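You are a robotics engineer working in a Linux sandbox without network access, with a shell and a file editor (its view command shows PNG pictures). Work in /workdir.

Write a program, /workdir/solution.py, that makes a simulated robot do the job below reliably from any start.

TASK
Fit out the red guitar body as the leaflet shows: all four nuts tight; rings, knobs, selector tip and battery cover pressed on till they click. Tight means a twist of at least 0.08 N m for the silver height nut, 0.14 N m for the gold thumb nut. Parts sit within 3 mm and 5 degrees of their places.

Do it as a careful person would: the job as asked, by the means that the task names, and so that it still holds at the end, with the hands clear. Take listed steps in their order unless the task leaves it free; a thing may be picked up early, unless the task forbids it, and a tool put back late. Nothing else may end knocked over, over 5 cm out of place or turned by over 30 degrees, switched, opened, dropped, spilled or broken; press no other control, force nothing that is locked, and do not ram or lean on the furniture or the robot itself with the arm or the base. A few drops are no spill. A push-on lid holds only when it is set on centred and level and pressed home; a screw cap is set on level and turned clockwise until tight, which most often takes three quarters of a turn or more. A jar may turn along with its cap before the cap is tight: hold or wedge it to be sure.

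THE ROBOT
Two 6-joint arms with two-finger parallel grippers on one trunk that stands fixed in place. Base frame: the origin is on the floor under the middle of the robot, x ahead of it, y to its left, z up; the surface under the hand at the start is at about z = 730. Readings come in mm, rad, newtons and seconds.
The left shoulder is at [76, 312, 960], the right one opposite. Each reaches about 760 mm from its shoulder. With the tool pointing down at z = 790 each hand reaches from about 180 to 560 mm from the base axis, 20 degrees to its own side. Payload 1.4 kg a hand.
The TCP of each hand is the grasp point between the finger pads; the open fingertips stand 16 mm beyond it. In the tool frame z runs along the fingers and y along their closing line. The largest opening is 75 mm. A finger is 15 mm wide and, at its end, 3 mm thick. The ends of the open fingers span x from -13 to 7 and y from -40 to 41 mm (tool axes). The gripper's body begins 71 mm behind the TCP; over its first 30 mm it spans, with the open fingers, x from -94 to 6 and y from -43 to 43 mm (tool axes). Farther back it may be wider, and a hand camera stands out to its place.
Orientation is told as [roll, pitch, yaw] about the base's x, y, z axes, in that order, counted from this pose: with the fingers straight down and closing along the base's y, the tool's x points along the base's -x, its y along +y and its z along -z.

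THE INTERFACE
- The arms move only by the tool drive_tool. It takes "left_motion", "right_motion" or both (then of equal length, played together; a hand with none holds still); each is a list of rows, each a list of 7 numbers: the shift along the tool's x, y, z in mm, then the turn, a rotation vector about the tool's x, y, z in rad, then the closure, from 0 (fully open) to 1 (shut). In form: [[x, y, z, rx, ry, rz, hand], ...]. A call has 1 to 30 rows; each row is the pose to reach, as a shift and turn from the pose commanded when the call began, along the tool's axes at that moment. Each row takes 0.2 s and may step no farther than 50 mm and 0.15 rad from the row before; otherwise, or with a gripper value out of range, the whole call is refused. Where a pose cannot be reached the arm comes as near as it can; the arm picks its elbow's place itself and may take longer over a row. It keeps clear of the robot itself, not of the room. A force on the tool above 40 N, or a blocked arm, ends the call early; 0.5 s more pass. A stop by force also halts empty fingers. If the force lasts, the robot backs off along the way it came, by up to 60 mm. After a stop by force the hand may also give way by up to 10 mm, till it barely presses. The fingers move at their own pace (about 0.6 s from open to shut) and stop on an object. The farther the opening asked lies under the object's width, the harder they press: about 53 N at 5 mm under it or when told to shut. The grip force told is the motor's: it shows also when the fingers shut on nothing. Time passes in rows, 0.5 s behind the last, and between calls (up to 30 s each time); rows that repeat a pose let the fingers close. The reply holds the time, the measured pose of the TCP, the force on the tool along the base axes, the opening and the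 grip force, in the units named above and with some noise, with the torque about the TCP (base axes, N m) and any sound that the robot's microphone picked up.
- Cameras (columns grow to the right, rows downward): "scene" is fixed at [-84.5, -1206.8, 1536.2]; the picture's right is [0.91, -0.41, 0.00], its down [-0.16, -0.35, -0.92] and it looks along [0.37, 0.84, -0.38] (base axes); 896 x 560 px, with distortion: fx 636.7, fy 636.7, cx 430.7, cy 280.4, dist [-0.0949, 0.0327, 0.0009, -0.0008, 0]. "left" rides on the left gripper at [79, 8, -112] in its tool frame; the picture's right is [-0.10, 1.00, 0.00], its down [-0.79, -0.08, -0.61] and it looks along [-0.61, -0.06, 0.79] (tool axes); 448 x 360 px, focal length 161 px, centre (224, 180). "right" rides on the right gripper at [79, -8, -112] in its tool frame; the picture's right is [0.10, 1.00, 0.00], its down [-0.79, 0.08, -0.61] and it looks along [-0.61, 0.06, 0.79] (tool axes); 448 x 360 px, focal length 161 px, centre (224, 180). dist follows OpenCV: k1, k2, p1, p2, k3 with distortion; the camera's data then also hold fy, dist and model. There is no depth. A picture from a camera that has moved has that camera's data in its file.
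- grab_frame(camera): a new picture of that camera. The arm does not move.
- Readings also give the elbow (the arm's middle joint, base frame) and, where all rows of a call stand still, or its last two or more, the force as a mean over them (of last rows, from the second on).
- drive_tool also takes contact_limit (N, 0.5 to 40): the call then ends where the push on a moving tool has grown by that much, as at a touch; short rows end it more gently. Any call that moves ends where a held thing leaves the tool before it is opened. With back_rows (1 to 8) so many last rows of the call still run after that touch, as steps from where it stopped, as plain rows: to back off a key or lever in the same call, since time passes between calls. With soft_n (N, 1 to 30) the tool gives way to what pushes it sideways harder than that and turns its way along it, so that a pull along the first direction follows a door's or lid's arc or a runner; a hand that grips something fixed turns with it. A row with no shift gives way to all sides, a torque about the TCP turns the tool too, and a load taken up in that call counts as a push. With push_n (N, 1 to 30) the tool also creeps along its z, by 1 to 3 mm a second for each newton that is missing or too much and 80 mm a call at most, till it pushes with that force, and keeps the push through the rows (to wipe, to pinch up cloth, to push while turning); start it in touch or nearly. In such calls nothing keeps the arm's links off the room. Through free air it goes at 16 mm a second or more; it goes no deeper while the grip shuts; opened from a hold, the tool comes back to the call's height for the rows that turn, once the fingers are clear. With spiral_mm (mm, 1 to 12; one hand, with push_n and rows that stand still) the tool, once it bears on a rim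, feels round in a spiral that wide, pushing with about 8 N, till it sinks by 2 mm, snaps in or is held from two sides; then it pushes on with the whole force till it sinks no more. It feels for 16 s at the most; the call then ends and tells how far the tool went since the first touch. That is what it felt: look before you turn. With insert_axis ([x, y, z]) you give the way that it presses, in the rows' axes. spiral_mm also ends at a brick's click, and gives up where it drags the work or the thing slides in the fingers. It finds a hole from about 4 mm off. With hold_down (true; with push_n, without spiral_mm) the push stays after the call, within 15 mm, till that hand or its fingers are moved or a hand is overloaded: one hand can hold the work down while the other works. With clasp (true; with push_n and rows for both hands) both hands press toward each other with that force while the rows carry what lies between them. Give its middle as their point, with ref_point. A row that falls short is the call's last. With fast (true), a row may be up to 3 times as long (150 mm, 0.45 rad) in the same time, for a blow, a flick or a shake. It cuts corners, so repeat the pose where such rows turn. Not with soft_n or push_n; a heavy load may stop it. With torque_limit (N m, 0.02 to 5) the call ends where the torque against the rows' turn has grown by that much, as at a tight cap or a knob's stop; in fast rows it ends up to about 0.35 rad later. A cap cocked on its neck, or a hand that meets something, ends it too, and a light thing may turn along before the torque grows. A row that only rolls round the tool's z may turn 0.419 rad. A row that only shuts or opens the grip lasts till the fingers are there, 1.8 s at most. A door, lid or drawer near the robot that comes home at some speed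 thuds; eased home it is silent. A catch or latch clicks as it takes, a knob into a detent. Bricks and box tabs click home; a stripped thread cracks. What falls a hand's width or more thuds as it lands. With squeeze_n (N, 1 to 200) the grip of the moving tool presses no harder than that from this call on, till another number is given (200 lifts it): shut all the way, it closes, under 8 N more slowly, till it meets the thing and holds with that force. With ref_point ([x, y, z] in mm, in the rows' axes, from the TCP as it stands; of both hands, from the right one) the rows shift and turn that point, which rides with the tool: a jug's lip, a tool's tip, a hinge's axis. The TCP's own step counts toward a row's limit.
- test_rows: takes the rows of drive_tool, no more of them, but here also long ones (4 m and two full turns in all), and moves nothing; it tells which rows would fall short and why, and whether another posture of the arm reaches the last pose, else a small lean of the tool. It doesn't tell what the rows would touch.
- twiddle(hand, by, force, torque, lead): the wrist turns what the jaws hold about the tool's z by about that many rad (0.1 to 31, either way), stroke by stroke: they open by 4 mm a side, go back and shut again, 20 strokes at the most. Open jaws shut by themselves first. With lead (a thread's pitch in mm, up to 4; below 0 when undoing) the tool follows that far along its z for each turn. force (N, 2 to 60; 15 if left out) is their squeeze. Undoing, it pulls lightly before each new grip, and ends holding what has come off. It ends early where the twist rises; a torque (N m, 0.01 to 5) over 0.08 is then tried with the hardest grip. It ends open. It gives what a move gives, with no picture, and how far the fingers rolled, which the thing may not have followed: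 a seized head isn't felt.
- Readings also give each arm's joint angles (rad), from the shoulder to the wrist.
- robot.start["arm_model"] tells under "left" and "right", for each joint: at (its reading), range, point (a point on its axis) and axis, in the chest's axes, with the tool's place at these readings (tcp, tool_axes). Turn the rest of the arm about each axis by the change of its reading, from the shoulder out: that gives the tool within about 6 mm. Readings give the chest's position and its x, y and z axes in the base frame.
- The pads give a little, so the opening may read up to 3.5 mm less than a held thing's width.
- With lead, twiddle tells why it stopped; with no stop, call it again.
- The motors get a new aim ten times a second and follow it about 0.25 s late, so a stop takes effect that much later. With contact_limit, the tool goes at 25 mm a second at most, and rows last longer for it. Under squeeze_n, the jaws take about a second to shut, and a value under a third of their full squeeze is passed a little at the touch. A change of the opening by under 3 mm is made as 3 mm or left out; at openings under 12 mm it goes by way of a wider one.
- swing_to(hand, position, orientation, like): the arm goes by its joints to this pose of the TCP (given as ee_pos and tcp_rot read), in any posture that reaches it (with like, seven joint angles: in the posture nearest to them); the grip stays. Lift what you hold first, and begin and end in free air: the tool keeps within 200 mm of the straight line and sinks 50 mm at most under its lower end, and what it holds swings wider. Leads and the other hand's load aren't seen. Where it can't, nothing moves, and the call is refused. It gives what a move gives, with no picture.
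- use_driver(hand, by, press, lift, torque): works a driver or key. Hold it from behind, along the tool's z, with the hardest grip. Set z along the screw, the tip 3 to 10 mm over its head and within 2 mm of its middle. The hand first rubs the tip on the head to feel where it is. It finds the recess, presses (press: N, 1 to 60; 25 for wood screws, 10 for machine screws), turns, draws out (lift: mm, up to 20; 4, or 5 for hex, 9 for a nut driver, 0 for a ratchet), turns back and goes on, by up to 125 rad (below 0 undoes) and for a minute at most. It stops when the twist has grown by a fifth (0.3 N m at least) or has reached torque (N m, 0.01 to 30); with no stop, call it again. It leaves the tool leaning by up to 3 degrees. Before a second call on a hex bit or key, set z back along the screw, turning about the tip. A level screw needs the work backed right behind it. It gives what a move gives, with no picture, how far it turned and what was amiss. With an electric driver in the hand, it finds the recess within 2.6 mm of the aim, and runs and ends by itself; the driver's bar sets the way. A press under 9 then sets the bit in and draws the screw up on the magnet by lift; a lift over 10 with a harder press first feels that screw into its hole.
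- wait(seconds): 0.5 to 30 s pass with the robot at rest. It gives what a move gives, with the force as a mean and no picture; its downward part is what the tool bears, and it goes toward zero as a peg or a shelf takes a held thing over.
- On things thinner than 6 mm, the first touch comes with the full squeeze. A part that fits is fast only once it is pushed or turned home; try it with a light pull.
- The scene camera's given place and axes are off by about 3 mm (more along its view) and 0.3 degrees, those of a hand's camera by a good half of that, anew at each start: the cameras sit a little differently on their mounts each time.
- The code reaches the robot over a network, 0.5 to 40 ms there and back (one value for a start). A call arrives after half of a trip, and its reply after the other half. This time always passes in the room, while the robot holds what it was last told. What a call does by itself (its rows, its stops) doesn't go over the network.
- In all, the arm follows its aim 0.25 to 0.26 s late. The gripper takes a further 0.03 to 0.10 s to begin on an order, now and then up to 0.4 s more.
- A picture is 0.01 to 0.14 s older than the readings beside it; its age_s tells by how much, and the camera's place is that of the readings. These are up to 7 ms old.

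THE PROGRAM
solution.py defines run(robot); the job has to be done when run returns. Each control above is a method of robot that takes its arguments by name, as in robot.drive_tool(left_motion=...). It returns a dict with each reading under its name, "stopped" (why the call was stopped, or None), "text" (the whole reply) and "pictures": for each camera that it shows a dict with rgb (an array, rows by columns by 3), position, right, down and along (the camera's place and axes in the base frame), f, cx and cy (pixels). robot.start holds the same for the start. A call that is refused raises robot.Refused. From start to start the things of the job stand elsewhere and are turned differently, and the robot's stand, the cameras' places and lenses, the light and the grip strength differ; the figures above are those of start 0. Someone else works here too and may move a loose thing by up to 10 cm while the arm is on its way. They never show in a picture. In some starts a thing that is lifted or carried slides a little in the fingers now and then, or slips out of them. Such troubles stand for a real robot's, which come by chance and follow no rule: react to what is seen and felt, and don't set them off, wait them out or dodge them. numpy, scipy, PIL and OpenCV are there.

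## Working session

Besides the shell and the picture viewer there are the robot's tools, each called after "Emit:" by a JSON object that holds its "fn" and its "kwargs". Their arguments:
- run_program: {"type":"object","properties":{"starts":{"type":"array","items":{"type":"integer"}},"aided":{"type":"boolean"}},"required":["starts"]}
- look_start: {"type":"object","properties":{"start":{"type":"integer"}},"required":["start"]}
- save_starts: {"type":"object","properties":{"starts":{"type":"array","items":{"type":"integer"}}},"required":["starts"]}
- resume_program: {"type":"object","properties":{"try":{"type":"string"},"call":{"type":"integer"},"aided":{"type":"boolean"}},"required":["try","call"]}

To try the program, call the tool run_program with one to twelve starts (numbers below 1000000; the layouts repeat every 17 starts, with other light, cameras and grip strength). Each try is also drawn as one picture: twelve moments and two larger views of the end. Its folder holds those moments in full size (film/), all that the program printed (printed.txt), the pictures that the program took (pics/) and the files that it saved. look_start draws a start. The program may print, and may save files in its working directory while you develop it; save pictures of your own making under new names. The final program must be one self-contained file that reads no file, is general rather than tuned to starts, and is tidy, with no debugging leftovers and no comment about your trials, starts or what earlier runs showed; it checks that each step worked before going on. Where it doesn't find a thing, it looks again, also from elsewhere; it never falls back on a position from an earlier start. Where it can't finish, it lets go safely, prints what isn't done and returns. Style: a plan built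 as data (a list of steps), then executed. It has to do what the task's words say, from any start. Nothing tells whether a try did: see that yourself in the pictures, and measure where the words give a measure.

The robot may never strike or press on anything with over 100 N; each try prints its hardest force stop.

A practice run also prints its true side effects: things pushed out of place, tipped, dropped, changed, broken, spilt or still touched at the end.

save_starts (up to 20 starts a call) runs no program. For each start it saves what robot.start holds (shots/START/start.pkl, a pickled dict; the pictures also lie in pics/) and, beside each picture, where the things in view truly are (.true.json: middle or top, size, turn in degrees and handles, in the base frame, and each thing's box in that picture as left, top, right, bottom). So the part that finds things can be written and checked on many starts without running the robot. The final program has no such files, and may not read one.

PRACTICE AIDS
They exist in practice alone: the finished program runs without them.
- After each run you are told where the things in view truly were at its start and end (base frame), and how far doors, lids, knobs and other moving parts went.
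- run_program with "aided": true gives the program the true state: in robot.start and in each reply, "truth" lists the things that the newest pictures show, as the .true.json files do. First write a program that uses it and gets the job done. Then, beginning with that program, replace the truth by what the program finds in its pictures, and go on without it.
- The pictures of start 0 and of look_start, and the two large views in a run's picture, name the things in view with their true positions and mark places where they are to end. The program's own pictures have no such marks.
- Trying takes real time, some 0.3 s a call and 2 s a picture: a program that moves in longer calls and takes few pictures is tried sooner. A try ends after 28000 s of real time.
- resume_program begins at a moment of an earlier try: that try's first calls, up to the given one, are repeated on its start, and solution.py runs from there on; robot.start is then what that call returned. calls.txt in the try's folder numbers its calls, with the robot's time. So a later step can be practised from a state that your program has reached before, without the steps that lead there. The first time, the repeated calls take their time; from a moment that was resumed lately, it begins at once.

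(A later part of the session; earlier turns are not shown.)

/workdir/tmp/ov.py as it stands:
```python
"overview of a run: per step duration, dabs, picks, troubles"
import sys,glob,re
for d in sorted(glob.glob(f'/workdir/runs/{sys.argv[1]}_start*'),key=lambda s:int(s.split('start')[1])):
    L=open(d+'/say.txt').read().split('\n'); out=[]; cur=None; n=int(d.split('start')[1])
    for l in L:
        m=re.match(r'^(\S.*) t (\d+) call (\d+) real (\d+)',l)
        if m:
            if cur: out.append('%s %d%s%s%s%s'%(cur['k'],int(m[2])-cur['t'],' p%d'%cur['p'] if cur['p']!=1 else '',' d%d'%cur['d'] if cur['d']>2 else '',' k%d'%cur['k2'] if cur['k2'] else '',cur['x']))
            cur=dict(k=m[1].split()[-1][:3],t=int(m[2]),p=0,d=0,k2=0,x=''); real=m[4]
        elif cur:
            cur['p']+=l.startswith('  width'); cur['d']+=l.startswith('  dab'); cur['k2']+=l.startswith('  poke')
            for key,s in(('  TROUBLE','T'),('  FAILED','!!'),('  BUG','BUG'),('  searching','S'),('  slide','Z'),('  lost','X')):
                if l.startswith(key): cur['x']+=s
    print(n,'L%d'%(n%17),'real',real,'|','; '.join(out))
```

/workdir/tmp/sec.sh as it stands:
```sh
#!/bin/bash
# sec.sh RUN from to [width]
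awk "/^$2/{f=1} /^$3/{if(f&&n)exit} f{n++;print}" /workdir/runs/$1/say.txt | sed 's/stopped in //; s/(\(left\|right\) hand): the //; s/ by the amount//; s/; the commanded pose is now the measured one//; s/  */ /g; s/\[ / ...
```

```bash
cd /workdir; python3 tmp/ov.py 037 | cut -c1-300; tmp/sec.sh 037_start222 "^control plate" "^zzz" 170 | grep -v "    press\|eased" | head -130
```

```text
210 L6 real 2146 | nut 435; nut 374; tai 123 p2; bri 56; nut 476; nut 372; pic 108 p2; pic 92; rin 199 p2 d3; rin 64; bat 137 p2; sel 56; pla 474 p3 d23T; cov 83; tip 89 p2; kno 59; kno 58
211 L7 real 2526 | nut 547; nut 462; tai 111Z; bri 66; nut 560 d4; nut 480 p2 d3; pic 152 p2; pic 127 d3; rin 154 p2; rin 56; bat 125 p2; sel 56; pla 424 p5 d7TX; cov 136 p2; tip 99 p2; kno 65; kno 141 p2
214 L10 real 2296 | nut 597 p2 d4; nut 487; tai 92; bri 96; nut 627 d3; nut 488; pic 81; pic 138 p2; rin 162 p2; rin 111 p2; bat 58; sel 51; pla 120 p2; cov 110 p2; tip 106 p2; kno 104 p2; kno 72
219 L15 real 2151 | nut 520; nut 572 p2; tai 67; bri 76; nut 480; nut 454 d3; pic 65; pic 169 p2; rin 143 p2; rin 81; bat 163 p2; sel 53; pla 80; cov 168 p2; tip 115 p2; kno 45; kno 105
222 L1 real 3773 | nut 587; nut 567 d3; tai 73; bri 81; nut 542 d4; nut 558 p2 d7; pic 75; pic 82; rin 150 p2; rin 116 p2; bat 162 p2; sel 111 p2T; pla 130 p2; cov 123; tip 155 p3; kno 56; kno 1834 p8 d53TTTTTTTT!!
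223 L2 real 2219 | nut 494; nut 404; tai 62; bri 70; nut 544 p2; nut 441 p2; pic 66; pic 90; rin 115 p2; rin 57; bat 118 p2TX; sel 68; pla 166 p3TX; cov 134 p2; tip 105 p2; kno 71; kno 129 p2
226 L5 real 2343 | nut 500; nut 391; tai 62; bri 81; nut 493 d5; nut 476 p2T; pic 58; pic 146 p2; rin 124 p2; rin 125 p2; bat 131 p2; sel 53; pla 117 p2; cov 117 p2; tip 152 p3; kno 57; kno 70
228 L7 real 2496 | nut 540; nut 514; tai 107Z; bri 85; nut 652 p2 d3; nut 479 d3; pic 140 p2; pic 112; rin 202 p2 d3; rin 72; bat 139 p2; sel 100; pla 135 p2; cov 113 p2; tip 103 p2; kno 90; kno 145 p2
229 L8 real 4019 | nut 614 p2; nut 369; tai 60; bri 1261 p3TXTZTZZZTZSTSSTSTSSST!!; nut 516; nut 376 d3; pic 70; pic 152 p2; rin 115 p2; rin 52; bat 144 p2; sel 57; pla 192 p3TX; cov 172 p2; tip 1845 p8 d88TTTTT; kno 134 d5; kno 156 p2
230 L9 real 1961 | nut 348; nut 376; tai 56; bri 52; nut 376; nut 494 p3; pic 51; pic 85; rin 123 p2; rin 58; bat 147 p2; sel 56; pla 122 p2; cov 107 p2; tip 102 p2; kno 58; kno 131 p2
234 L13 real 3307 | nut 469 d4; nut 359; tai 65; bri 43; nut 467 d4; nut 373; pic 51; pic 56; rin 65; rin 83; bat 134 p2; sel 76; pla 135 p2; cov 114 p2; tip 2011 p9 d105TTTTTTTT!!; kno 66; kno 130 p2
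235 L14 real 2077 | nut 412; nut 504 p2; tai 58; bri 78; nut 397; nut 494 p3; pic 67; pic 86; rin 122; rin 68; bat 286 p5; sel 48; pla 116 p2; cov 68; tip 100 p2; kno 58; kno 81
control plate t 3238 call 1424 real 2139 cpu 220
 seen [1.2] [0.66] [336.7 84.6 -19.5] T0 err [-0.7 0.7 0.5] trueT 0
 plan 15.1 take 2.6 onward 4.7 stops 240
 seen [1.13, 0.63] [0.68, 0.7] [337.5 84.7 -19.5] T0 err [0.1 0.8 0.5] trueT 0
 right tilt 45 final False opening 48 miss [0.9 -0.6 0.7]
 width 29.0 of 30.0
 load 0.76 found 82/83 value 0.37 gain 0.00 moved 1.1 err [-0.6 1.1 -0.6] trueT 1
 put at [-240. -102. -36.] tilt 45 slant 0 lift 0.0 miss [0.9 0.2 0.9]
 seen [1.04] [0.69] [-239.9 -103. -19.5] T0 err [-1.2 0.1 0.5] trueT 0
 plan 5.8 take 1.1 onward 4.7 stops 0
 seen [1.01, 1.09] [0.7, 0.65] [-240.4 -102.6 -19.5] T0 err [-1.7 0.5 0.5] trueT 0
 left tilt 7 final True opening 48 miss [-0.6 0.3 -0.1]
 width 29.3 of 30.0
 load 0.58 found 78/85 value 0.81 gain 0.05 moved 1.5 err [-1.5 1. -1.3] trueT 0
 fitting at tilt 8 lift 3.2
 load 0.77 found 103/105 value 0.96 gain 0.03 moved 0.9 err [4.8 0. -0.6] trueT 1
 load 0.74 found 99/100 value 1.11 gain 0.01 moved 0.2 err [8.5 0.3 -0.5] trueT 1
 dab 0 aim [0. 0.] top 14.5 landed [0.9 -0.1 13.2] now [1.9 0.6 3.6]
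 sink left 0.0 z 17.4 F [-9.3, 7.0, -1.2] w 29.3
 inspect 0.82/0.87 found 100/95 like 1.46 off [0.5 -0.1 -0.6 0.1 0. -0.6] true [-99.7 -82.1 2. ] yaw -92.0 T 0
battery cover t 3368 call 1477 real 2223 cpu 241
 seen [1.82] [0.84] [389.3 -55.1 -27. ] T0 err [-0.1 -1. 0. ] trueT 0
 plan 28.6 take 1.8 onward 18.1 stops 40
 seen [1.78, 1.0] [0.84, 0.75] [389.5 -55.3 -27. ] T0 err [0.1 -1.2 0. ] trueT 0
 right tilt 53 final True opening 51 miss [0. 0.5 0. ]
 width 30.8 of 33.0
 load 0.66 found 71/70 value 0.18 gain -0.00 moved 0.6 err [-0.7 -1.3 -0.4] trueT 0
 fitting at tilt 52 lift 0.0
 load 0.59 found 63/43 value -0.11 gain 0.02 moved 0.7 err [1.2 -1.9 0.1] trueT 2
 load 0.62 found 67/46 value -0.20 gain 0.08 moved 0.4 err [1.4 -1.2 -0.5] trueT 1
 dab 0 aim [0. 0.] top 4.0 landed [-1.1 2. 3.9] now [-2.5 4.7 3.3]
 press 14 z 24.0 F [3.6, 3.0, 12.3] w 30.8 strain [-0.9 10.7 5.9 12.5 -6.3 0.7]
 press 20 stopped stops so far: 1 | row 6 arm was blocked
 load 0.59 found 63/43 value -0.17 gain 0.01 moved 0.7 err [1.5 -1.3 -0.2] trueT 3
 dab 1 aim [0. -0.2] top 4.0 landed [-2.8 2. 16.2] now [-1.6 -0. 0.5]
 press 14 z 21.4 F [2.4, 4.3, 12.2] w 30.8 strain [-0.7 10.7 5.9 12.5 -6.2 0.8]
 heard: snap | stops so far: 2 | row 6 (right hand
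 press 20 stopped heard: snap | stops so far: 2 | row 6 arm was blocked
selector tip t 3491 call 1526 real 2286 cpu 245
 seen [0.9] [0.85] [294.9 -216.8 -36.6] T35 err [0.6 0.3 5.4] trueT 86
 plan 11.7 take 1.0 onward 3.0 stops 63
 seen [0.88, 0.79] [0.84, 0.83] [294.9 -216.8 -38. ] T34 err [0.6 0.3 4. ] trueT 86
 right tilt 11 final False opening 30 miss [-0.4 1.1 0.6]
 width 10.8 of 12.0
 load 0.82 found 22/19 value 0.08 gain 0.01 moved 0.2 err [0.6 -0.4 4.1] trueT 86
 put at [168. -144. -36.] tilt 22 slant 0 lift 0.0 miss [1. -1.7 2.7]
 seen [0.85] [0.82] [168.6 -139.5 -30. ] T90 err [-0.7 0.6 0. ] trueT 88
 plan 19.6 take 1.1 onward 3.0 stops 63
 seen [0.74, 0.73] [0.69, 0.77] [169.2 -140.3 -30. ] T90 err [-0.1 -0.2 0. ] trueT 88
 plan 19.2 take 1.1 onward 3.0 stops 63
 seen [0.8, 0.66, 0.61] [0.82, 0.81, 0.88] [169. -139.5 -30. ] T90 err [-0.3 0.6 0. ] trueT 88
 plan 21.2 take 1.1 onward 3.0 stops 63
 seen [0.67, 0.6, 0.69] [0.82, 0.88, 0.79] [169.1 -139.5 -30. ] T90 err [-0.2 0.6 0. ] trueT 88
 right tilt 23 final False opening 27 miss [0.2 -0.4 -0.1]
 width 11.4 of 12.0
 load 0.62 found 11/15 value -0.00 gain 0.10 moved 1.0 err [0.1 0.3 -2.1] trueT 88
 put at [168. -144. -36.] tilt 59 slant 8 lift 0.8 miss [0.5 -1.3 -1.3]
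 seen [0.42] [0.88] [168.8 -151.6 -26.5] T0 err [-0.6 -0.5 0.5] trueT 0
 plan 4.9 take 1.1 onward 3.0 stops 0
 seen [0.42, 0.82] [0.88, 0.97] [168.7 -151.5 -26.5] T0 err [-0.7 -0.4 0.5] trueT 0
 right tilt 0 final True opening 30 miss [-0.1 1.1 0.2]
 width 11.0 of 12.0
 load 0.91 found 18/18 value 0.22 gain -0.00 moved 0.2 err [-0.6 -0.1 -0. ] trueT 1
 fitting at tilt 0 lift 0.0
 load 0.88 found 18/18 value 0.49 gain 0.00 moved 0.2 err [4.3 1.2 0.8] trueT 2
 base 0.82 [66.5 -76.8 5.6]
 load 0.77 found 15/16 value 0.58 gain -0.00 moved 0.1 err [4.4 1.5 0.7] trueT 1
 base 0.85 [66.5 -77. 5.6]
 dab 0 aim [0. 0.] top 11.5 landed [0.8 -1.7 6.2] now [1. -1.9 0.5]
 heard: snap | stops so far: 2
 press 14 z 32.6 F [4.4, 0.5, 12.6] w 11.0 strain [0. 7.7 4.4 1.8 6. -0.1]
knob t 3646 call 1598 real 2381 cpu 273
 seen [1.51] [0.81] [386.2 -169.4 -27.5] T0 err [-0.2 0.7 0.5] trueT 0
 plan 3.4 take 1.1 onward 2.3 stops 0
 seen [1.12, 1.29] [0.79, 0.84] [387.4 -170.2 -27.5] T0 err [1. -0.1 0.5] trueT 0
 right tilt 0 final True opening 39 miss [0.6 0.8 -0.5]
 width 18.7 of 21.0
 load 0.77 found 69/62 value 0.71 gain 0.00 moved 0.4 err [0.4 -0.6 0.1] trueT 1
 fitting at tilt 0 lift 0.0
 load 0.72 found 63/63 value 0.69 gain -0.01 moved 0.4 err [5.5 0. 1. ] trueT 1
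 base 0.79 [-93.3 -83.2 1.9]
 load 0.76 found 66/67 value 0.78 gain -0.00 moved 0.3 err [5.1 -0.1 0.5] trueT 1
 base 0.82 [-93.3 -83.2 1.9]
 dab 0 aim [0. 0.] top 12.0 landed [0.4 -0.7 2.6] now [0.4 -0.7 2.6]
 heard: snap | stops so far: 2
 press 14 z 24.6 F [4.3, 2.8, 12.6] w 18.7 strain [0.1 8.9 4.7 2.8 5.5 -0.2]
knob t 3702 call 1624 real 2412 cpu 277
 seen [1.45] [0.79] [70.4 -166.3 -27.5] T0 err [-1.9 -0.2 0.5] trueT 0
 plan 5.7 take 1.1 onward 1.7 stops 0
 seen [1.07, 1.43] [0.77, 0.81] [72.1 -165.8 -27.5] T0 err [-0.3 0.3 0.5] trueT 0
 right tilt 15 final True opening 39 miss [0.3 0.3 -0.4]
 width 18.9 of 21.0
 load 0.79 found 77/78 value 1.11 gain -0.04 moved 0.7 err [0. 0.3 0.1] trueT 0
 fitting at tilt 14 lift 0.0
 load 0.70 found 61/61 value 0.96 gain 0.21 moved 5.2 err [3.8 -0.5 -3.2] trueT 1
 base 0.84 [-93.3 -83.6 2. ]
 load 0.72 found 62/61 value 1.03 gain -0.00 moved 0.3 err [3.3 -0.3 -2.9] trueT 10
 base 0.78 [-93.5 -83.4 2. ]
 dab 0 aim [0. 0.] top 12.0 landed [-1.1 0.4 9.8] now [0.7 -2.7 3.5]
 press 14 z 42.5 F [-4.6, -4.2, 12.3] w 18.9 strain [0.1 9.6 5.1 6. 6.7 -0.3]
 press 20 z 37.7 F [2.7, 1.8, 19.1] w 18.9 strain [0.1 13.7 7.5 9.5 9.5 -0.6]
 press 26 z 37.5 F [1.5, 1.4, 24.7] w 18.7 strain [0.1 17.7 9.5 10.9 12.3 -0.6]
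 press 32 stopped stops so far: 3 | row 6 arm was blocked
 load 0.70 found 61/62 value 0.96 gain 0.01 moved 0.2 err [4.2 -0.3 -4.5] trueT 10
 base 0.76 [-93.3 -83.4 2. ]
 dab 1 aim [0.5 0. ] top 12.0 landed [0.3 -1.2 10.9] now [0.6 -1.1 10.8]
 load 0.72 found 62/63 value 1.07 gain 0.01 moved 0.2 err [4.4 0. -3.7] trueT 9
 base 0.80 [-93.5 -83.4 2. ]
 dab 2 aim [0.5 0.5] top 12.0 landed [0.7 -1.1 4.2] now [0.7 -1.1 4.2]
 press 14 z 31.0 F [-4.5, -4.2, 10.7] w 18.7 strain [0.1 9.6 5.2 6.6 6.9 -0.4]
 press 20 z 30.7 F [2.6, 1.7, 17.5] w 18.7 strain [0.1 13.7 7.4 8.6 9.7 -0.5]
 press 26 z 28.8 F [1.7, 2.8, 21.3] w 18.7 strain [0.2 17.7 9.6 10.9 12.5 -0.6]
 press 32 stopped stops so far: 4 | row 6 arm was blocked
 wider 0.49 0.58 [-1. 5.8 0.6]
 load 0.72 found 63/64 value 1.20 gain 0.01 moved 0.3 err [6.1 0.2 -3.6] trueT 9
 base 0.64 [-84.9 -82.1 2.4]
 dab 3 aim [0.5 0.5] top 12.0 landed [-0. 0.9 13.5] now [0.2 1.2 13.3]
 load 0.72 found 63/64 value 1.03 gain 0.04 moved 0.3 err [-0.9 -1. -2. ] trueT 9
 base 0.76 [-93.3 -85. 2.2]
 dab 4 aim [1. 0.5] top 13.3 landed [-1. 1.2 13.8] now [-2.2 2.1 15.3]
 load 0.75 found 65/67 value 1.21 gain 0.02 moved 0.0 err [-0.1 -2.2 -3.4] trueT 8
 base 0.83 [-93.6 -84.4 2.1]
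 dab 5 aim [1.2 0.5] top 15.3 landed [1.3 -0.6 10.5] now [0.4 -1.4 10.3]
 load 0.75 found 65/67 value 1.01 gain 0.02 moved 0.1 err [0.1 -1.9 -2.1] trueT 9
 base 0.78 [-93.5 -83.5 2.2]
 dab 6 aim [1.2 0.8] top 15.3 landed [-0.3 1.5 12.8] now [-1.2 1.4 12.5]
 load 0.72 found 63/64 value 1.13 gain 0.01 moved 0.1 err [0.6 -1.8 -3.8] trueT 9
 base 0.85 [-93.4 -83.9 2. ]
 dab 7 aim [-1.2 -0.8] top 15.3 landed [-0.6 -1.6 12.1] now [-1.9 -1.2 11.8]
 load 0.75 found 65/67 value 1.16 gain 0.02 moved 0.1 err [0.5 -1.6 -2.5] trueT 8
```

```bash
cd /workdir; tmp/sec.sh 037_start229 "^bridge" "^thumb" 170 | head -50; echo ======; tmp/sec.sh 037_start234 "^selector tip" "^knob" 170 | head -90
```

```text
bridge t 1172 call 545 real 889 cpu 92
 seen [0.72] [0.63] [-227.3 82.3 -31. ] T0 err [-0.7 -0.6 0. ] trueT 0
 plan 8.1 take 2.7 onward 3.8 stops 120
 seen [0.71, 0.71] [0.6, 0.62] [-227.2 82.4 -31. ] T0 err [-0.5 -0.5 0. ] trueT 0
 left tilt 30 final True opening 32 miss [0.3 1.9 1.9]
 width 13.0 of 14.0
 TROUBLE the hand was stopped | row 7 held thing left the tool
 lost the load
 seen [0.54] [0.53] [-216.7 88.8 -31. ] T0 err [-0. 5.9 -2. ] trueT 90
 plan 8.7 take 2.7 onward 3.8 stops 120
 seen [0.48, 0.38] [0.49, 0.49] [-215.8 85.6 -31. ] T0 err [0.8 2.7 -2. ] trueT 90
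 plan 8.4 take 2.7 onward 3.8 stops 120
 left tilt 30 final True opening 32 miss [0.3 -0.6 0.9]
 width 9.6 of 14.0
 TROUBLE the bridge did not lie between the fingers as planned | 
 seen [0.56] [0.48] [-214.8 88.4 -31. ] T0 err [-0.2 5.5 -2. ] trueT 90
 plan 12.3 take 3.4 onward 3.8 stops 120
 seen [0.47, 0.13] [0.46, 0.38] [-213.9 82.1 -31. ] T0 err [0.7 -0.8 -2. ] trueT 90
 seen [0.17] [0.69] [-214.4 81.5 -29. ] T90 err [0.3 -1.4 0. ] trueT 90
 plan inf take 3.9 onward 3.8 stops 120
 seen [0.28] [0.62] [-213.7 82.7 -29. ] T90 err [1. -0.2 0. ] trueT 90
 plan inf take 3.9 onward 3.8 stops 120
 slide by [-0. -40. 0.] left tilt 39
 miss [1.3 0.2 1.6] z -3.6 F [0.6, 1.1, 7.2] w 0.0
 miss [-0.4 -2.8 1.2] z -4.0 F [9.6, -0.6, 1.0] w 0.0
 miss [0.3 -3. 1. ] z -4.1 F [8.4, 1.1, 2.0] w 0.0
 seen [0.25] [0.47] [-214.3 45.8 -31. ] T0 err [1.4 5.9 -2. ] trueT 90
 plan 6.9 take 2.5 onward 3.8 stops 0
 seen [0.23, 0.3] [0.46, 0.44] [-214.2 42.8 -31. ] T0 err [1.4 2.9 -2. ] trueT 90
 plan 6.8 take 2.4 onward 3.8 stops 0
 left tilt 23 final True opening 32 miss [-1.6 0.2 0.2]
 width 9.6 of 14.0
 TROUBLE the bridge did not lie between the fingers as planned | 
 black pickup has moved from [-438.6 -48.5 -23. ] to [-452.9 -44.9 -35. ]
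 seen [0.28] [0.83] [-214.7 40.1 -29. ] T90 err [-0.1 0.2 0. ] trueT 90
 plan inf take inf onward 3.8 stops 0
 seen [-0.11] [0.72] [-214.1 39.7 -28.3] T82 err [0.5 -0.2 0.7] trueT 90
 seen [0.18] [0.68] [-214.6 40.2 -29. ] T90 err [0. 0.3 0. ] trueT 90
 plan inf take 3.5 onward 3.8 stops 120
 slide by [-20. -34.6 0. ] left tilt 16
 miss [-0. -1.1 1.6] z -3.3 F [-8.5, 0.0, 5.9] w 0.0
 miss [0.1 -3.3 1.2] z -3.8 F [8.7, -0.7, 1.2] w 0.0
 miss [0.4 -2.9 1. ] z -3.9 F [8.2, -0.9, 1.5] w 0.0
 seen [0.14] [0.68] [-232.6 4.4 -29. ] T90 err [0.1 -0.5 0. ] trueT 90
 plan inf take 2.7 onward 3.8 stops 120
 seen [-0.35] [0.7] [-232.3 4. -29. ] T90 err [0.4 -0.9 0. ] trueT 90
 seen [-0.02] [0.71] [-232.4 4.3 -29. ] T90 err [0.3 -0.6 0. ] trueT 90
 plan inf take inf onward 3.8 stops 0
 slide by [-0. -150. 0.] left tilt 14
 miss [1. 0.4 1.4] z -3.5 F [-4.1, 1.1, 6.9] w 0.0
======
selector tip t 2620 call 1196 real 1641 cpu 138
 seen [0.24] [0.74] [102. 174.6 -42. ] T90 err [1.6 1.7 0. ] trueT 90
 plan 37.5 take 14.2 onward 3.0 stops 63
 seen [0.68] [0.79] [101.1 171.2 -42. ] T90 err [0.7 -1.7 0. ] trueT 90
 plan 23.7 take 12.1 onward 3.0 stops 63
 seen [0.68, 0.13] [0.79, 0.52] [101. 171.3 -42. ] T90 err [0.7 -1.6 0. ] trueT 90
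 right tilt 38 final False opening 30 miss [1. -0.7 1.2]
 width 10.8 of 12.0
 load 0.86 found 17/11 value -0.04 gain 0.05 moved 0.9 err [0.8 -1.5 -0.3] trueT 91
 put at [288. -78. -36.] tilt 36 slant -15 lift 0.0 miss [0.2 0.6 1.5]
 seen [0.55] [0.82] [292. -77.7 -26.5] T0 err [-1.4 0.4 0.5] trueT 180
 plan 4.8 take 1.1 onward 3.0 stops 0
 seen [0.49, 0.62] [0.81, 0.78] [291.6 -78.1 -26.5] T0 err [-1.8 -0. 0.5] trueT 180
 right tilt 0 final True opening 30 miss [0.2 0.1 1. ]
 width 11.1 of 12.0
 load 0.84 found 17/17 value 0.30 gain 0.00 moved 1.3 err [-1.3 -1.6 0.4] trueT 180
 fitting at tilt 0 lift 0.0
 load 0.72 found 15/11 value 0.38 gain 0.08 moved 0.6 err [-1.7 -1. -1.4] trueT 179
 base 0.72 [64.6 -76.9 5.6]
 load 0.76 found 16/7 value 0.41 gain 0.03 moved 0.4 err [-1.1 -1. -1.4] trueT 179
 base 0.72 [64.7 -76.7 5.6]
 dab 0 aim [0. 0.] top 11.5 landed [0.3 0.5 10.3] now [0.3 0.6 10.1]
 load 0.71 found 15/10 value 0.38 gain 0.09 moved 0.2 err [-1.2 -1.2 -0.6] trueT 179
 base 0.68 [64.7 -76.7 5.6]
 dab 1 aim [-0.2 -0.8] top 11.5 landed [-0.1 -1.1 10.5] now [-0.1 -0.8 10.5]
 load 0.77 found 16/7 value 0.38 gain 0.05 moved 0.0 err [-1.4 -0.7 -1. ] trueT 179
 base 0.71 [64.8 -76.8 5.6]
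 dab 2 aim [-0.5 0.2] top 11.5 landed [-0.4 0.7 10.4] now [-0.8 0.9 10.4]
 load 0.75 found 15/10 value 0.40 gain 0.05 moved 0.2 err [-1.4 -1.2 -0.8] trueT 179
 base 0.70 [64.7 -76.7 5.6]
 dab 3 aim [-1. -0.8] top 11.5 landed [-0.6 -1.1 10.5] now [-0.7 -0.9 10.3]
 load 0.80 found 16/9 value 0.39 gain 0.08 moved 0.0 err [-1.7 -0.9 -0.9] trueT 179
 base 0.68 [64.8 -76.8 5.6]
 dab 4 aim [1. 1.] top 11.5 landed [2.7 0. 6.1] now [2.7 -0.9 -0.3]
 press 14 z 31.0 F [0.8, 1.2, 9.7] w 11.1 strain [0.1 7.1 4. -1. -6.4 -0.4]
 press 20 z 31.4 F [1.3, 0.7, 16.7] w 11.1 strain [0.2 10.1 5.6 -1.4 -9. -0.5]
 press 26 z 30.2 F [1.1, 0.4, 22.0] w 11.1 strain [0.3 13.1 7.3 -1.9 -11.6 -0.7]
 eased z 30.3 F [-1.9, -2.0, 1.1] w 11.1
 load 0.76 found 15/14 value 0.38 gain 0.11 moved 0.4 err [-1.1 -0.6 -1.1] trueT 178
 base 0.71 [63.5 -78.5 5.3]
 dab 5 aim [1. 1.5] top 11.5 landed [2.1 1.3 6.9] now [3. 0.4 0.7]
 press 14 z 30.7 F [4.1, 2.1, 12.4] w 11.1 strain [0.1 7.1 4. -1.1 -6.2 -0.4]
 press 20 z 30.9 F [-1.2, -1.4, 15.8] w 11.1 strain [0.2 10.1 5.6 -1.5 -8.8 -0.6]
 press 26 z 31.3 F [0.0, -0.5, 21.9] w 11.1 strain [0.3 13.1 7.3 -2.1 -11.3 -0.7]
 eased z 30.5 F [0.6, -0.3, 1.6] w 11.1
 load 0.76 found 16/14 value 0.42 gain 0.09 moved 0.1 err [-1.6 -1.3 -1. ] trueT 177
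 base 0.72 [63.5 -78.7 5.5]
 dab 6 aim [0.5 1.8] top 11.5 landed [1.1 0.6 10.1] now [1. 0.5 9.8]
 load 0.72 found 15/11 value 0.39 gain 0.07 moved 0.4 err [-0.7 -0.7 -1.2] trueT 178
 base 0.70 [63.6 -78.1 5.7]
 dab 7 aim [-1.2 0. ] top 11.5 landed [-1.3 -0.7 10.1] now [-0.7 -0.1 10.2]
 load 0.78 found 16/11 value 0.41 gain 0.11 moved 0.2 err [-1.5 -1.2 -1.3] trueT 179
 base 0.71 [63.5 -78.4 5.5]
 dab 8 aim [0.2 2. ] top 11.5 landed [2.7 1.2 8.5] now [3.6 0.1 1.8]
 press 14 z 30.6 F [1.0, 1.1, 9.9] w 11.1 strain [0.1 7.1 4. -1. -6.6 -0.4]
 press 20 z 30.7 F [1.8, 1.0, 16.3] w 11.1 strain [0.2 10.1 5.6 -1.5 -9.1 -0.5]
 press 26 z 30.8 F [0.2, -0.7, 21.2] w 11.1 strain [0.3 13.1 7.3 -2.1 -11.8 -0.7]
 eased z 30.3 F [-2.3, -2.1, 0.2] w 11.1
 load 0.69 found 15/17 value 0.40 gain 0.13 moved 0.5 err [-1. -0.5 -1.3] trueT 178
 base 0.73 [63.6 -78.4 5.3]
 dab 9 aim [0.2 2. ] top 11.5 landed [1.5 1.5 8.3] now [1.6 0.1 1.2]
 press 14 z 30.5 F [0.8, -0.9, 9.7] w 11.1 strain [0.1 7.1 4. -1.1 -6.2 -0.4]
 press 20 z 30.7 F [1.0, 0.7, 16.7] w 11.1 strain [0.2 10.1 5.6 -1.8 -8.6 -0.6]
 press 26 z 30.7 F [1.5, 0.3, 21.8] w 11.1 strain [0.3 13.2 7.3 -2.4 -11.2 -0.8]
 eased z 30.2 F [-2.0, -1.3, 0.8] w 11.1
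 load 0.79 found 16/15 value 0.41 gain 0.05 moved 0.2 err [-1. -1. -0.9] trueT 177
 base 0.71 [63.7 -78.3 5.5]
 dab 10 aim [1. -1.] top 11.5 landed [2.3 -2.1 8.8] now [2.7 -1.9 8.8]
 load 0.77 found 17/12 value 0.41 gain 0.06 moved 0.3 err [-1.6 -0.8 -1.3] trueT 179
 base 0.70 [63.5 -78.4 5.4]
 dab 11 aim [-0.2 1.8] top 11.5 landed [0.4 1.6 8.9] now [1.7 -0.7 1.2]
 press 14 z 30.6 F [2.9, 1.5, 9.8] w 11.1 strain [0.1 7.1 4. -1.1 -6.4 -0.4]
 press 20 z 30.7 F [0.0, -1.0, 16.2] w 11.1 strain [0.2 10.1 5.6 -1.5 -9. -0.5]
 press 26 z 30.9 F [0.4, -1.5, 21.0] w 11.1 strain [0.3 13.1 7.3 -2.1 -11.7 -0.7]
 eased z 30.0 F [1.2, 0.7, 1.6] w 11.1
 TROUBLE the selector tip did not go in | 
 load 0.72 found 15/10 value 0.29 gain 0.10 moved 0.5 err [-0.1 -2.4 -1.2] trueT 178
 put at [42. -150. -36.] tilt 1 slant 0 lift 0.0 miss [0.5 -0.5 -0.3]
 seen [0.51] [0.79] [38.9 -150.3 -26.5] T0 err [-0.5 0.8 0.5] trueT 180
 plan 5.1 take 1.1 onward 3.0 stops 0
 seen [0.41, 0.4] [0.77, 0.8] [39.2 -151.1 -26.5] T0 err [-0.1 -0. 0.5] trueT 180
 right tilt 0 final True opening 30 miss [-0.6 -0.5 -0.3]
 width 11.1 of 12.0
 load 0.81 found 17/17 value 0.13 gain 0.01 moved 0.8 err [0.3 -1.1 0.2] trueT 180
 fitting at tilt 0 lift 0.0
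 load 0.62 found 13/11 value 0.43 gain 0.02 moved 0.5 err [-1.9 2. -0.3] trueT 179
 base 0.70 [64.2 -77.2 5.5]
 load 0.51 found 10/14 value 0.65 gain 0.01 moved 0.6 err [-1.8 2.5 -0.5] trueT 180
 base 0.73 [64.4 -77.1 5.5]
 dab 0 aim [0. 0.] top 11.5 landed [0.2 -0.5 11.1] now [2.8 -1.8 4.6]
```

```bash
cd /workdir; awk '/^knob t 3702/{f=1} f' runs/037_start222/say.txt | grep -v "    press\|eased\|    base\|wider" | sed -n '18,400p' | awk '/    load/{n++; if(n%4)next} {print}' | cut -c1-125 | sed 's/  */ /g' | head -120
```

```text
 dab 4 aim [1. 0.5] top 13.3 landed [-1. 1.2 13.8] now [-2.2 2.1 15.3]
 dab 5 aim [1.2 0.5] top 15.3 landed [ 1.3 -0.6 10.5] now [ 0.4 -1.4 10.3]
 dab 6 aim [1.2 0.8] top 15.3 landed [-0.3 1.5 12.8] now [-1.2 1.4 12.5]
 load 0.72 found 63/64 value 1.13 gain 0.01 moved 0.1 err [ 0.6 -1.8 -3.8] trueT 9
 dab 7 aim [-1.2 -0.8] top 15.3 landed [-0.6 -1.6 12.1] now [-1.9 -1.2 11.8]
 dab 8 aim [1.5 0.8] top 15.3 landed [ 0.9 0.3 14.9] now [-0.1 0.5 13.3]
 dab 9 aim [-1.5 -0.5] top 15.3 landed [-1.8 -0.3 12.7] now [-2.9 -0.6 12.1]
 dab 10 aim [1.8 1. ] top 15.3 landed [ 1.7 0.7 13. ] now [ 0.8 0.5 12.5]
 load 0.72 found 63/64 value 1.09 gain 0.02 moved 0.1 err [ 0.5 -1.5 -3. ] trueT 9
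 dab 11 aim [-1.2 -0.8] top 15.3 landed [-1.3 -1.6 12.1] now [-2.6 -1.5 12. ]
 dab 12 aim [1.8 1.2] top 15.3 landed [-0.1 3. 13.5] now [ 0.2 3.7 13.4]
 dab 13 aim [1.8 1.2] top 15.3 landed [ 2.7 -0.1 13.5] now [ 2.4 -0.3 12.9]
 dab 14 aim [-0.5 -0.2] top 15.3 landed [ 0.1 -1.8 12.7] now [-1.7 -0.6 15.3]
 load 0.73 found 63/65 value 1.08 gain 0.02 moved 0.1 err [ 1.8 -1.4 -3. ] trueT 9
 dab 15 aim [1.5 1.5] top 15.3 landed [ 2.4 -0.7 12.7] now [ 0.3 -1.3 9.9]
 dab 16 aim [1.5 1.5] top 15.3 landed [1.4 1.4 9.4] now [-0.1 1.8 9.4]
 dab 17 aim [-0.8 -0.2] top 15.3 landed [-1.9 -0.5 8.1] now [-1.9 -0.5 8.1]
 TROUBLE the knob did not go in | stops so far: 7 | stopped in row 6 (right hand): the arm was blocked; the commanded pose i
 put at [-186. -144. -36.] tilt 14 slant 9 lift 0.0 miss [-2. -0.6 -2.3]
 seen [1.54] [0.84] [-186.2 -145. -27.5] T0 err [-1.6 0.1 0.5] trueT 0
 plan 2.8 take 1.1 onward 1.7 stops 0
 seen [1.51, 1.11] [0.84, 0.78] [-186.3 -145. -27.5] T0 err [-1.6 0.1 0.5] trueT 0
 left tilt 0 final True opening 39 miss [0.6 2.1 0.8]
 width 18.9 of 21.0
 load 0.77 found 69/69 value 0.62 gain -0.01 moved 0.5 err [-2. -1. -0.] trueT 1
 fitting at tilt 0 lift 0.0
 dab 0 aim [0. 0.] top 12.0 landed [ 0.2 -0.9 9.5] now [ 0.5 -3.7 2. ]
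 dab 1 aim [-0.2 0.5] top 12.0 landed [-1.1 -2.3 5.2] now [-1.1 -2.3 5.2]
 load 0.82 found 73/74 value 0.74 gain -0.00 moved 0.1 err [ 4.2 3.3 -0.4] trueT 3
 dab 2 aim [-0.2 0.5] top 12.0 landed [-1.6 -0.7 8. ] now [-2.2 -5.6 -3.1]
 dab 3 aim [0. 0.5] top 12.0 landed [ 0.3 -0.3 7.8] now [-0.6 -4.6 -2.2]
 dab 4 aim [-0.5 1. ] top 12.0 landed [-0.1 0.1 9.6] now [-1.1 -4.6 -2. ]
 TROUBLE the knob did not go in | 
 put at [ -66. -156. -36.] tilt 0 slant 0 lift 0.0 miss [ 0.6 -0.2 0.6]
 seen [1.58] [0.85] [ -64.9 -155.2 -27.5] T0 err [-2.3 -0.1 0.5] trueT 0
 plan 3.9 take 1.2 onward 2.5 stops 0
 seen [1.32, 1.08] [0.85, 0.87] [ -64.2 -155.9 -27.5] T0 err [-1.6 -0.8 0.5] trueT 0
 left tilt 7 final True opening 39 miss [-1. 0.1 0.6]
 width 18.7 of 21.0
 load 0.84 found 72/72 value 0.94 gain 0.00 moved 0.4 err [-2.8 -1. 0.1] trueT 0
 fitting at tilt 7 lift 0.0
 dab 0 aim [0. 0.] top 12.0 landed [-1.7 -1.4 3.8] now [-1.7 -1.4 3.8]
 dab 1 aim [0. 0.] top 12.0 landed [-0.7 -0.6 8.9] now [-1.9 -3.1 -1.6]
 load 0.71 found 60/60 value 0.68 gain 0.06 moved 0.4 err [ 3.5 3.2 -0.2] trueT 2
 dab 2 aim [0.5 0.5] top 12.0 landed [ 0.2 -1.6 4.8] now [ 0.2 -1.6 4.8]
 dab 3 aim [0.2 0.8] top 12.0 landed [-0.9 -1.1 7.3] now [-1. -4.9 -1.3]
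 dab 4 aim [0.5 0.8] top 12.0 landed [ 0. -0.4 5.7] now [ 0. -0.4 5.7]
 TROUBLE the knob did not go in | 
 put at [-186. -144. -36.] tilt 7 slant 0 lift 0.0 miss [ 0.6 -0.2 0.5]
 seen [1.56] [0.82] [-184.2 -144.1 -27.5] T0 err [-1.5 -0. 0.5] trueT 0
 plan 4.3 take 1.1 onward 3.0 stops 0
 seen [1.4, 1.02] [0.83, 0.8] [-183.9 -144.7 -27.5] T0 err [-1.2 -0.6 0.5] trueT 0
 left tilt 8 final True opening 39 miss [-0.3 0.1 -0.1]
 width 18.9 of 21.0
 load 0.85 found 73/73 value 1.07 gain 0.03 moved 1.1 err [-1.8 -0.9 -0.9] trueT 0
 fitting at tilt 8 lift 0.0
 dab 0 aim [0. 0.] top 12.0 landed [-0.9 -2.1 5.4] now [-0.9 -2.1 5.4]
 dab 1 aim [0. 0.] top 12.0 landed [-1.6 -2.4 5.2] now [-1.6 -2.4 5.2]
 load 0.69 found 60/60 value 0.76 gain 0.02 moved 0.4 err [ 5.4 4.7 -1.7] trueT 3
 dab 2 aim [0. 0.] top 12.0 landed [-1.5 -2.3 2.7] now [-1.5 -2.3 2.7]
 dab 3 aim [0. 0.] top 12.0 landed [-1.2 -1.7 6.6] now [-1.8 -4.6 -5.4]
 dab 4 aim [0.2 0. ] top 12.0 landed [-0.2 -2.5 5.2] now [-0.2 -2.5 5.2]
 TROUBLE the knob did not go in | 
 put at [ -66. -156. -36.] tilt 8 slant 0 lift 0.0 miss [-0.1 0.6 0.7]
 seen [1.6] [0.85] [ -67.4 -153.8 -27.5] T0 err [-2.8 0.3 0.5] trueT 0
 plan 5.5 take 1.2 onward 4.1 stops 0
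 seen [1.55, 1.45] [0.85, 0.88] [ -67.3 -153.6 -27.5] T0 err [-2.7 0.5 0.5] trueT 0
 left tilt 15 final True opening 39 miss [0.7 0.6 2.7]
 width 19.4 of 21.0
 load 0.71 found 60/63 value 1.13 gain 0.03 moved 0.9 err [-2.2 0.5 -0.9] trueT 0
 fitting at tilt 17 lift 0.0
 dab 0 aim [0. 0.] top 12.0 landed [-0.5 -1.9 8.6] now [-1.5 -6.8 -0.2]
 dab 1 aim [0. 0.2] top 12.0 landed [-0.6 -0.4 6.7] now [-2.2 -5.3 -2.9]
 load 0.69 found 59/59 value 0.39 gain 0.00 moved 0.1 err [3.7 4.3 0. ] trueT 3
 dab 2 aim [0.2 0.8] top 12.0 landed [-1.1 -0.8 7.4] now [-1.9 -5.5 -2.2]
 dab 3 aim [0.2 0.8] top 12.0 landed [-1.1 -1. 6.4] now [-1.5 -3.3 -3.1]
 dab 4 aim [0.2 0.8] top 12.0 landed [-0.8 0.2 7.8] now [-2.3 -3.6 -2.4]
 TROUBLE the knob did not go in | 
 put at [-186. -144. -36.] tilt 15 slant 0 lift 0.0 miss [ 0.7 -0.1 1. ]
 seen [1.58] [0.83] [-184.6 -144.8 -27.5] T0 err [-1.9 0.3 0.5] trueT 0
 plan 6.0 take 1.1 onward 4.6 stops 0
 seen [1.54, 1.14] [0.84, 0.84] [-184.4 -145. -27.5] T0 err [-1.7 0.1 0.5] trueT 0
 left tilt 15 final True opening 39 miss [0.1 1.4 3. ]
 width 19.8 of 21.0
 load 0.80 found 82/82 value 1.25 gain -0.00 moved 0.2 err [-2.5 -0.8 -0. ] trueT 1
 fitting at tilt 14 lift 0.0
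 dab 0 aim [0. 0.] top 12.0 landed [-0.3 -1. 7. ] now [-2.9 -3.5 -2.5]
 dab 1 aim [0. 0.5] top 12.0 landed [ 0.2 -1. 9. ] now [-2.2 -3.3 -0.3]
 load 0.56 found 58/58 value 0.61 gain -0.00 moved 0.2 err [ 3.5 -0.2 1.8] trueT 3
 dab 2 aim [-0.2 0.8] top 12.0 landed [-1.3 -2.7 3.1] now [-1.3 -2.7 3.1]
 dab 3 aim [-0.2 0.8] top 12.0 landed [-0.6 -1.8 8.5] now [-3.8 -5.4 -2.1]
 dab 4 aim [-0.2 0.8] top 12.0 landed [-1.2 -0.9 5. ] now [-1.2 -0.9 5. ]
 TROUBLE the knob did not go in | 
 put at [-186. -144. -36.] tilt 15 slant 0 lift 0.0 miss [0.5 0.6 0.9]
 seen [1.58] [0.82] [-186.9 -143. -27.5] T0 err [-1.2 0.1 0.5] trueT 0
 plan 6.7 take 1.1 onward 5.4 stops 0
 seen [1.54, 1.33] [0.82, 0.86] [-186.8 -143.2 -27.5] T0 err [-1.1 -0.1 0.5] trueT 0
 left tilt 15 final True opening 39 miss [-0.3 -1.1 1.3]
 width 18.7 of 21.0
 load 0.67 found 53/55 value 1.09 gain 0.04 moved 0.7 err [-1.6 0. -1.1] trueT 0
 fitting at tilt 17 lift 0.0
 dab 0 aim [0. 0.] top 12.0 landed [-0.5 -2.6 2.9] now [-0.5 -2.6 2.9]
 dab 1 aim [0. 0.] top 12.0 landed [-0.8 -0.3 9.4] now [-1. -5.1 -0.5]
 load 0.81 found 64/64 value 0.95 gain 0.01 moved 0.1 err [ 2.8 0.1 -0.4] trueT 3
 dab 2 aim [0.5 0. ] top 12.0 landed [-1. -1.9 4.2] now [-1. -1.9 4.2]
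 dab 3 aim [0.8 0. ] top 12.0 landed [-0.5 -1.3 8.4] now [-1.9 -5.8 -4.2]
 dab 4 aim [0.8 0. ] top 12.0 landed [-1.2 -2. 6.1] now [-1.6 -5.2 -3. ]
 TROUBLE the knob did not go in | 
 put at [-186. -144. -36.] tilt 16 slant 0 lift 0.0 miss [0.8 1.1 0.3]
 seen [1.59] [0.83] [-184.6 -142.9 -27.5] T0 err [-1.9 1.2 0.5] trueT 0
 plan 6.8 take 1.1 onward 5.5 stops 0
 seen [1.56, 1.22] [0.83, 0.83] [-184.3 -143.1 -27.5] T0 err [-1.7 1. 0.5] trueT 0
 left tilt 15 final True opening 39 miss [-0.1 0.4 -0.5]
 width 18.9 of 21.0
 load 0.71 found 58/61 value 1.15 gain 0.04 moved 0.9 err [-2.7 0.8 -1.6] trueT 0
 fitting at tilt 17 lift 0.0
 dab 0 aim [0. 0.] top 12.0 landed [ 0.2 -2.8 6.2] now [-1.7 -7.5 -5. ]
 dab 1 aim [0. 0.] top 12.0 landed [ 0.1 -1.6 8.9] now [-2.4 -6.9 -1. ]
 load 0.74 found 60/62 value 1.10 gain 0.01 moved 0.0 err [ 4. -4.7 -0.4] trueT 2
 dab 2 aim [0. 0.2] top 12.0 landed [-0.9 -0.6 7.6] now [-1.7 -3.6 -0.6]
```

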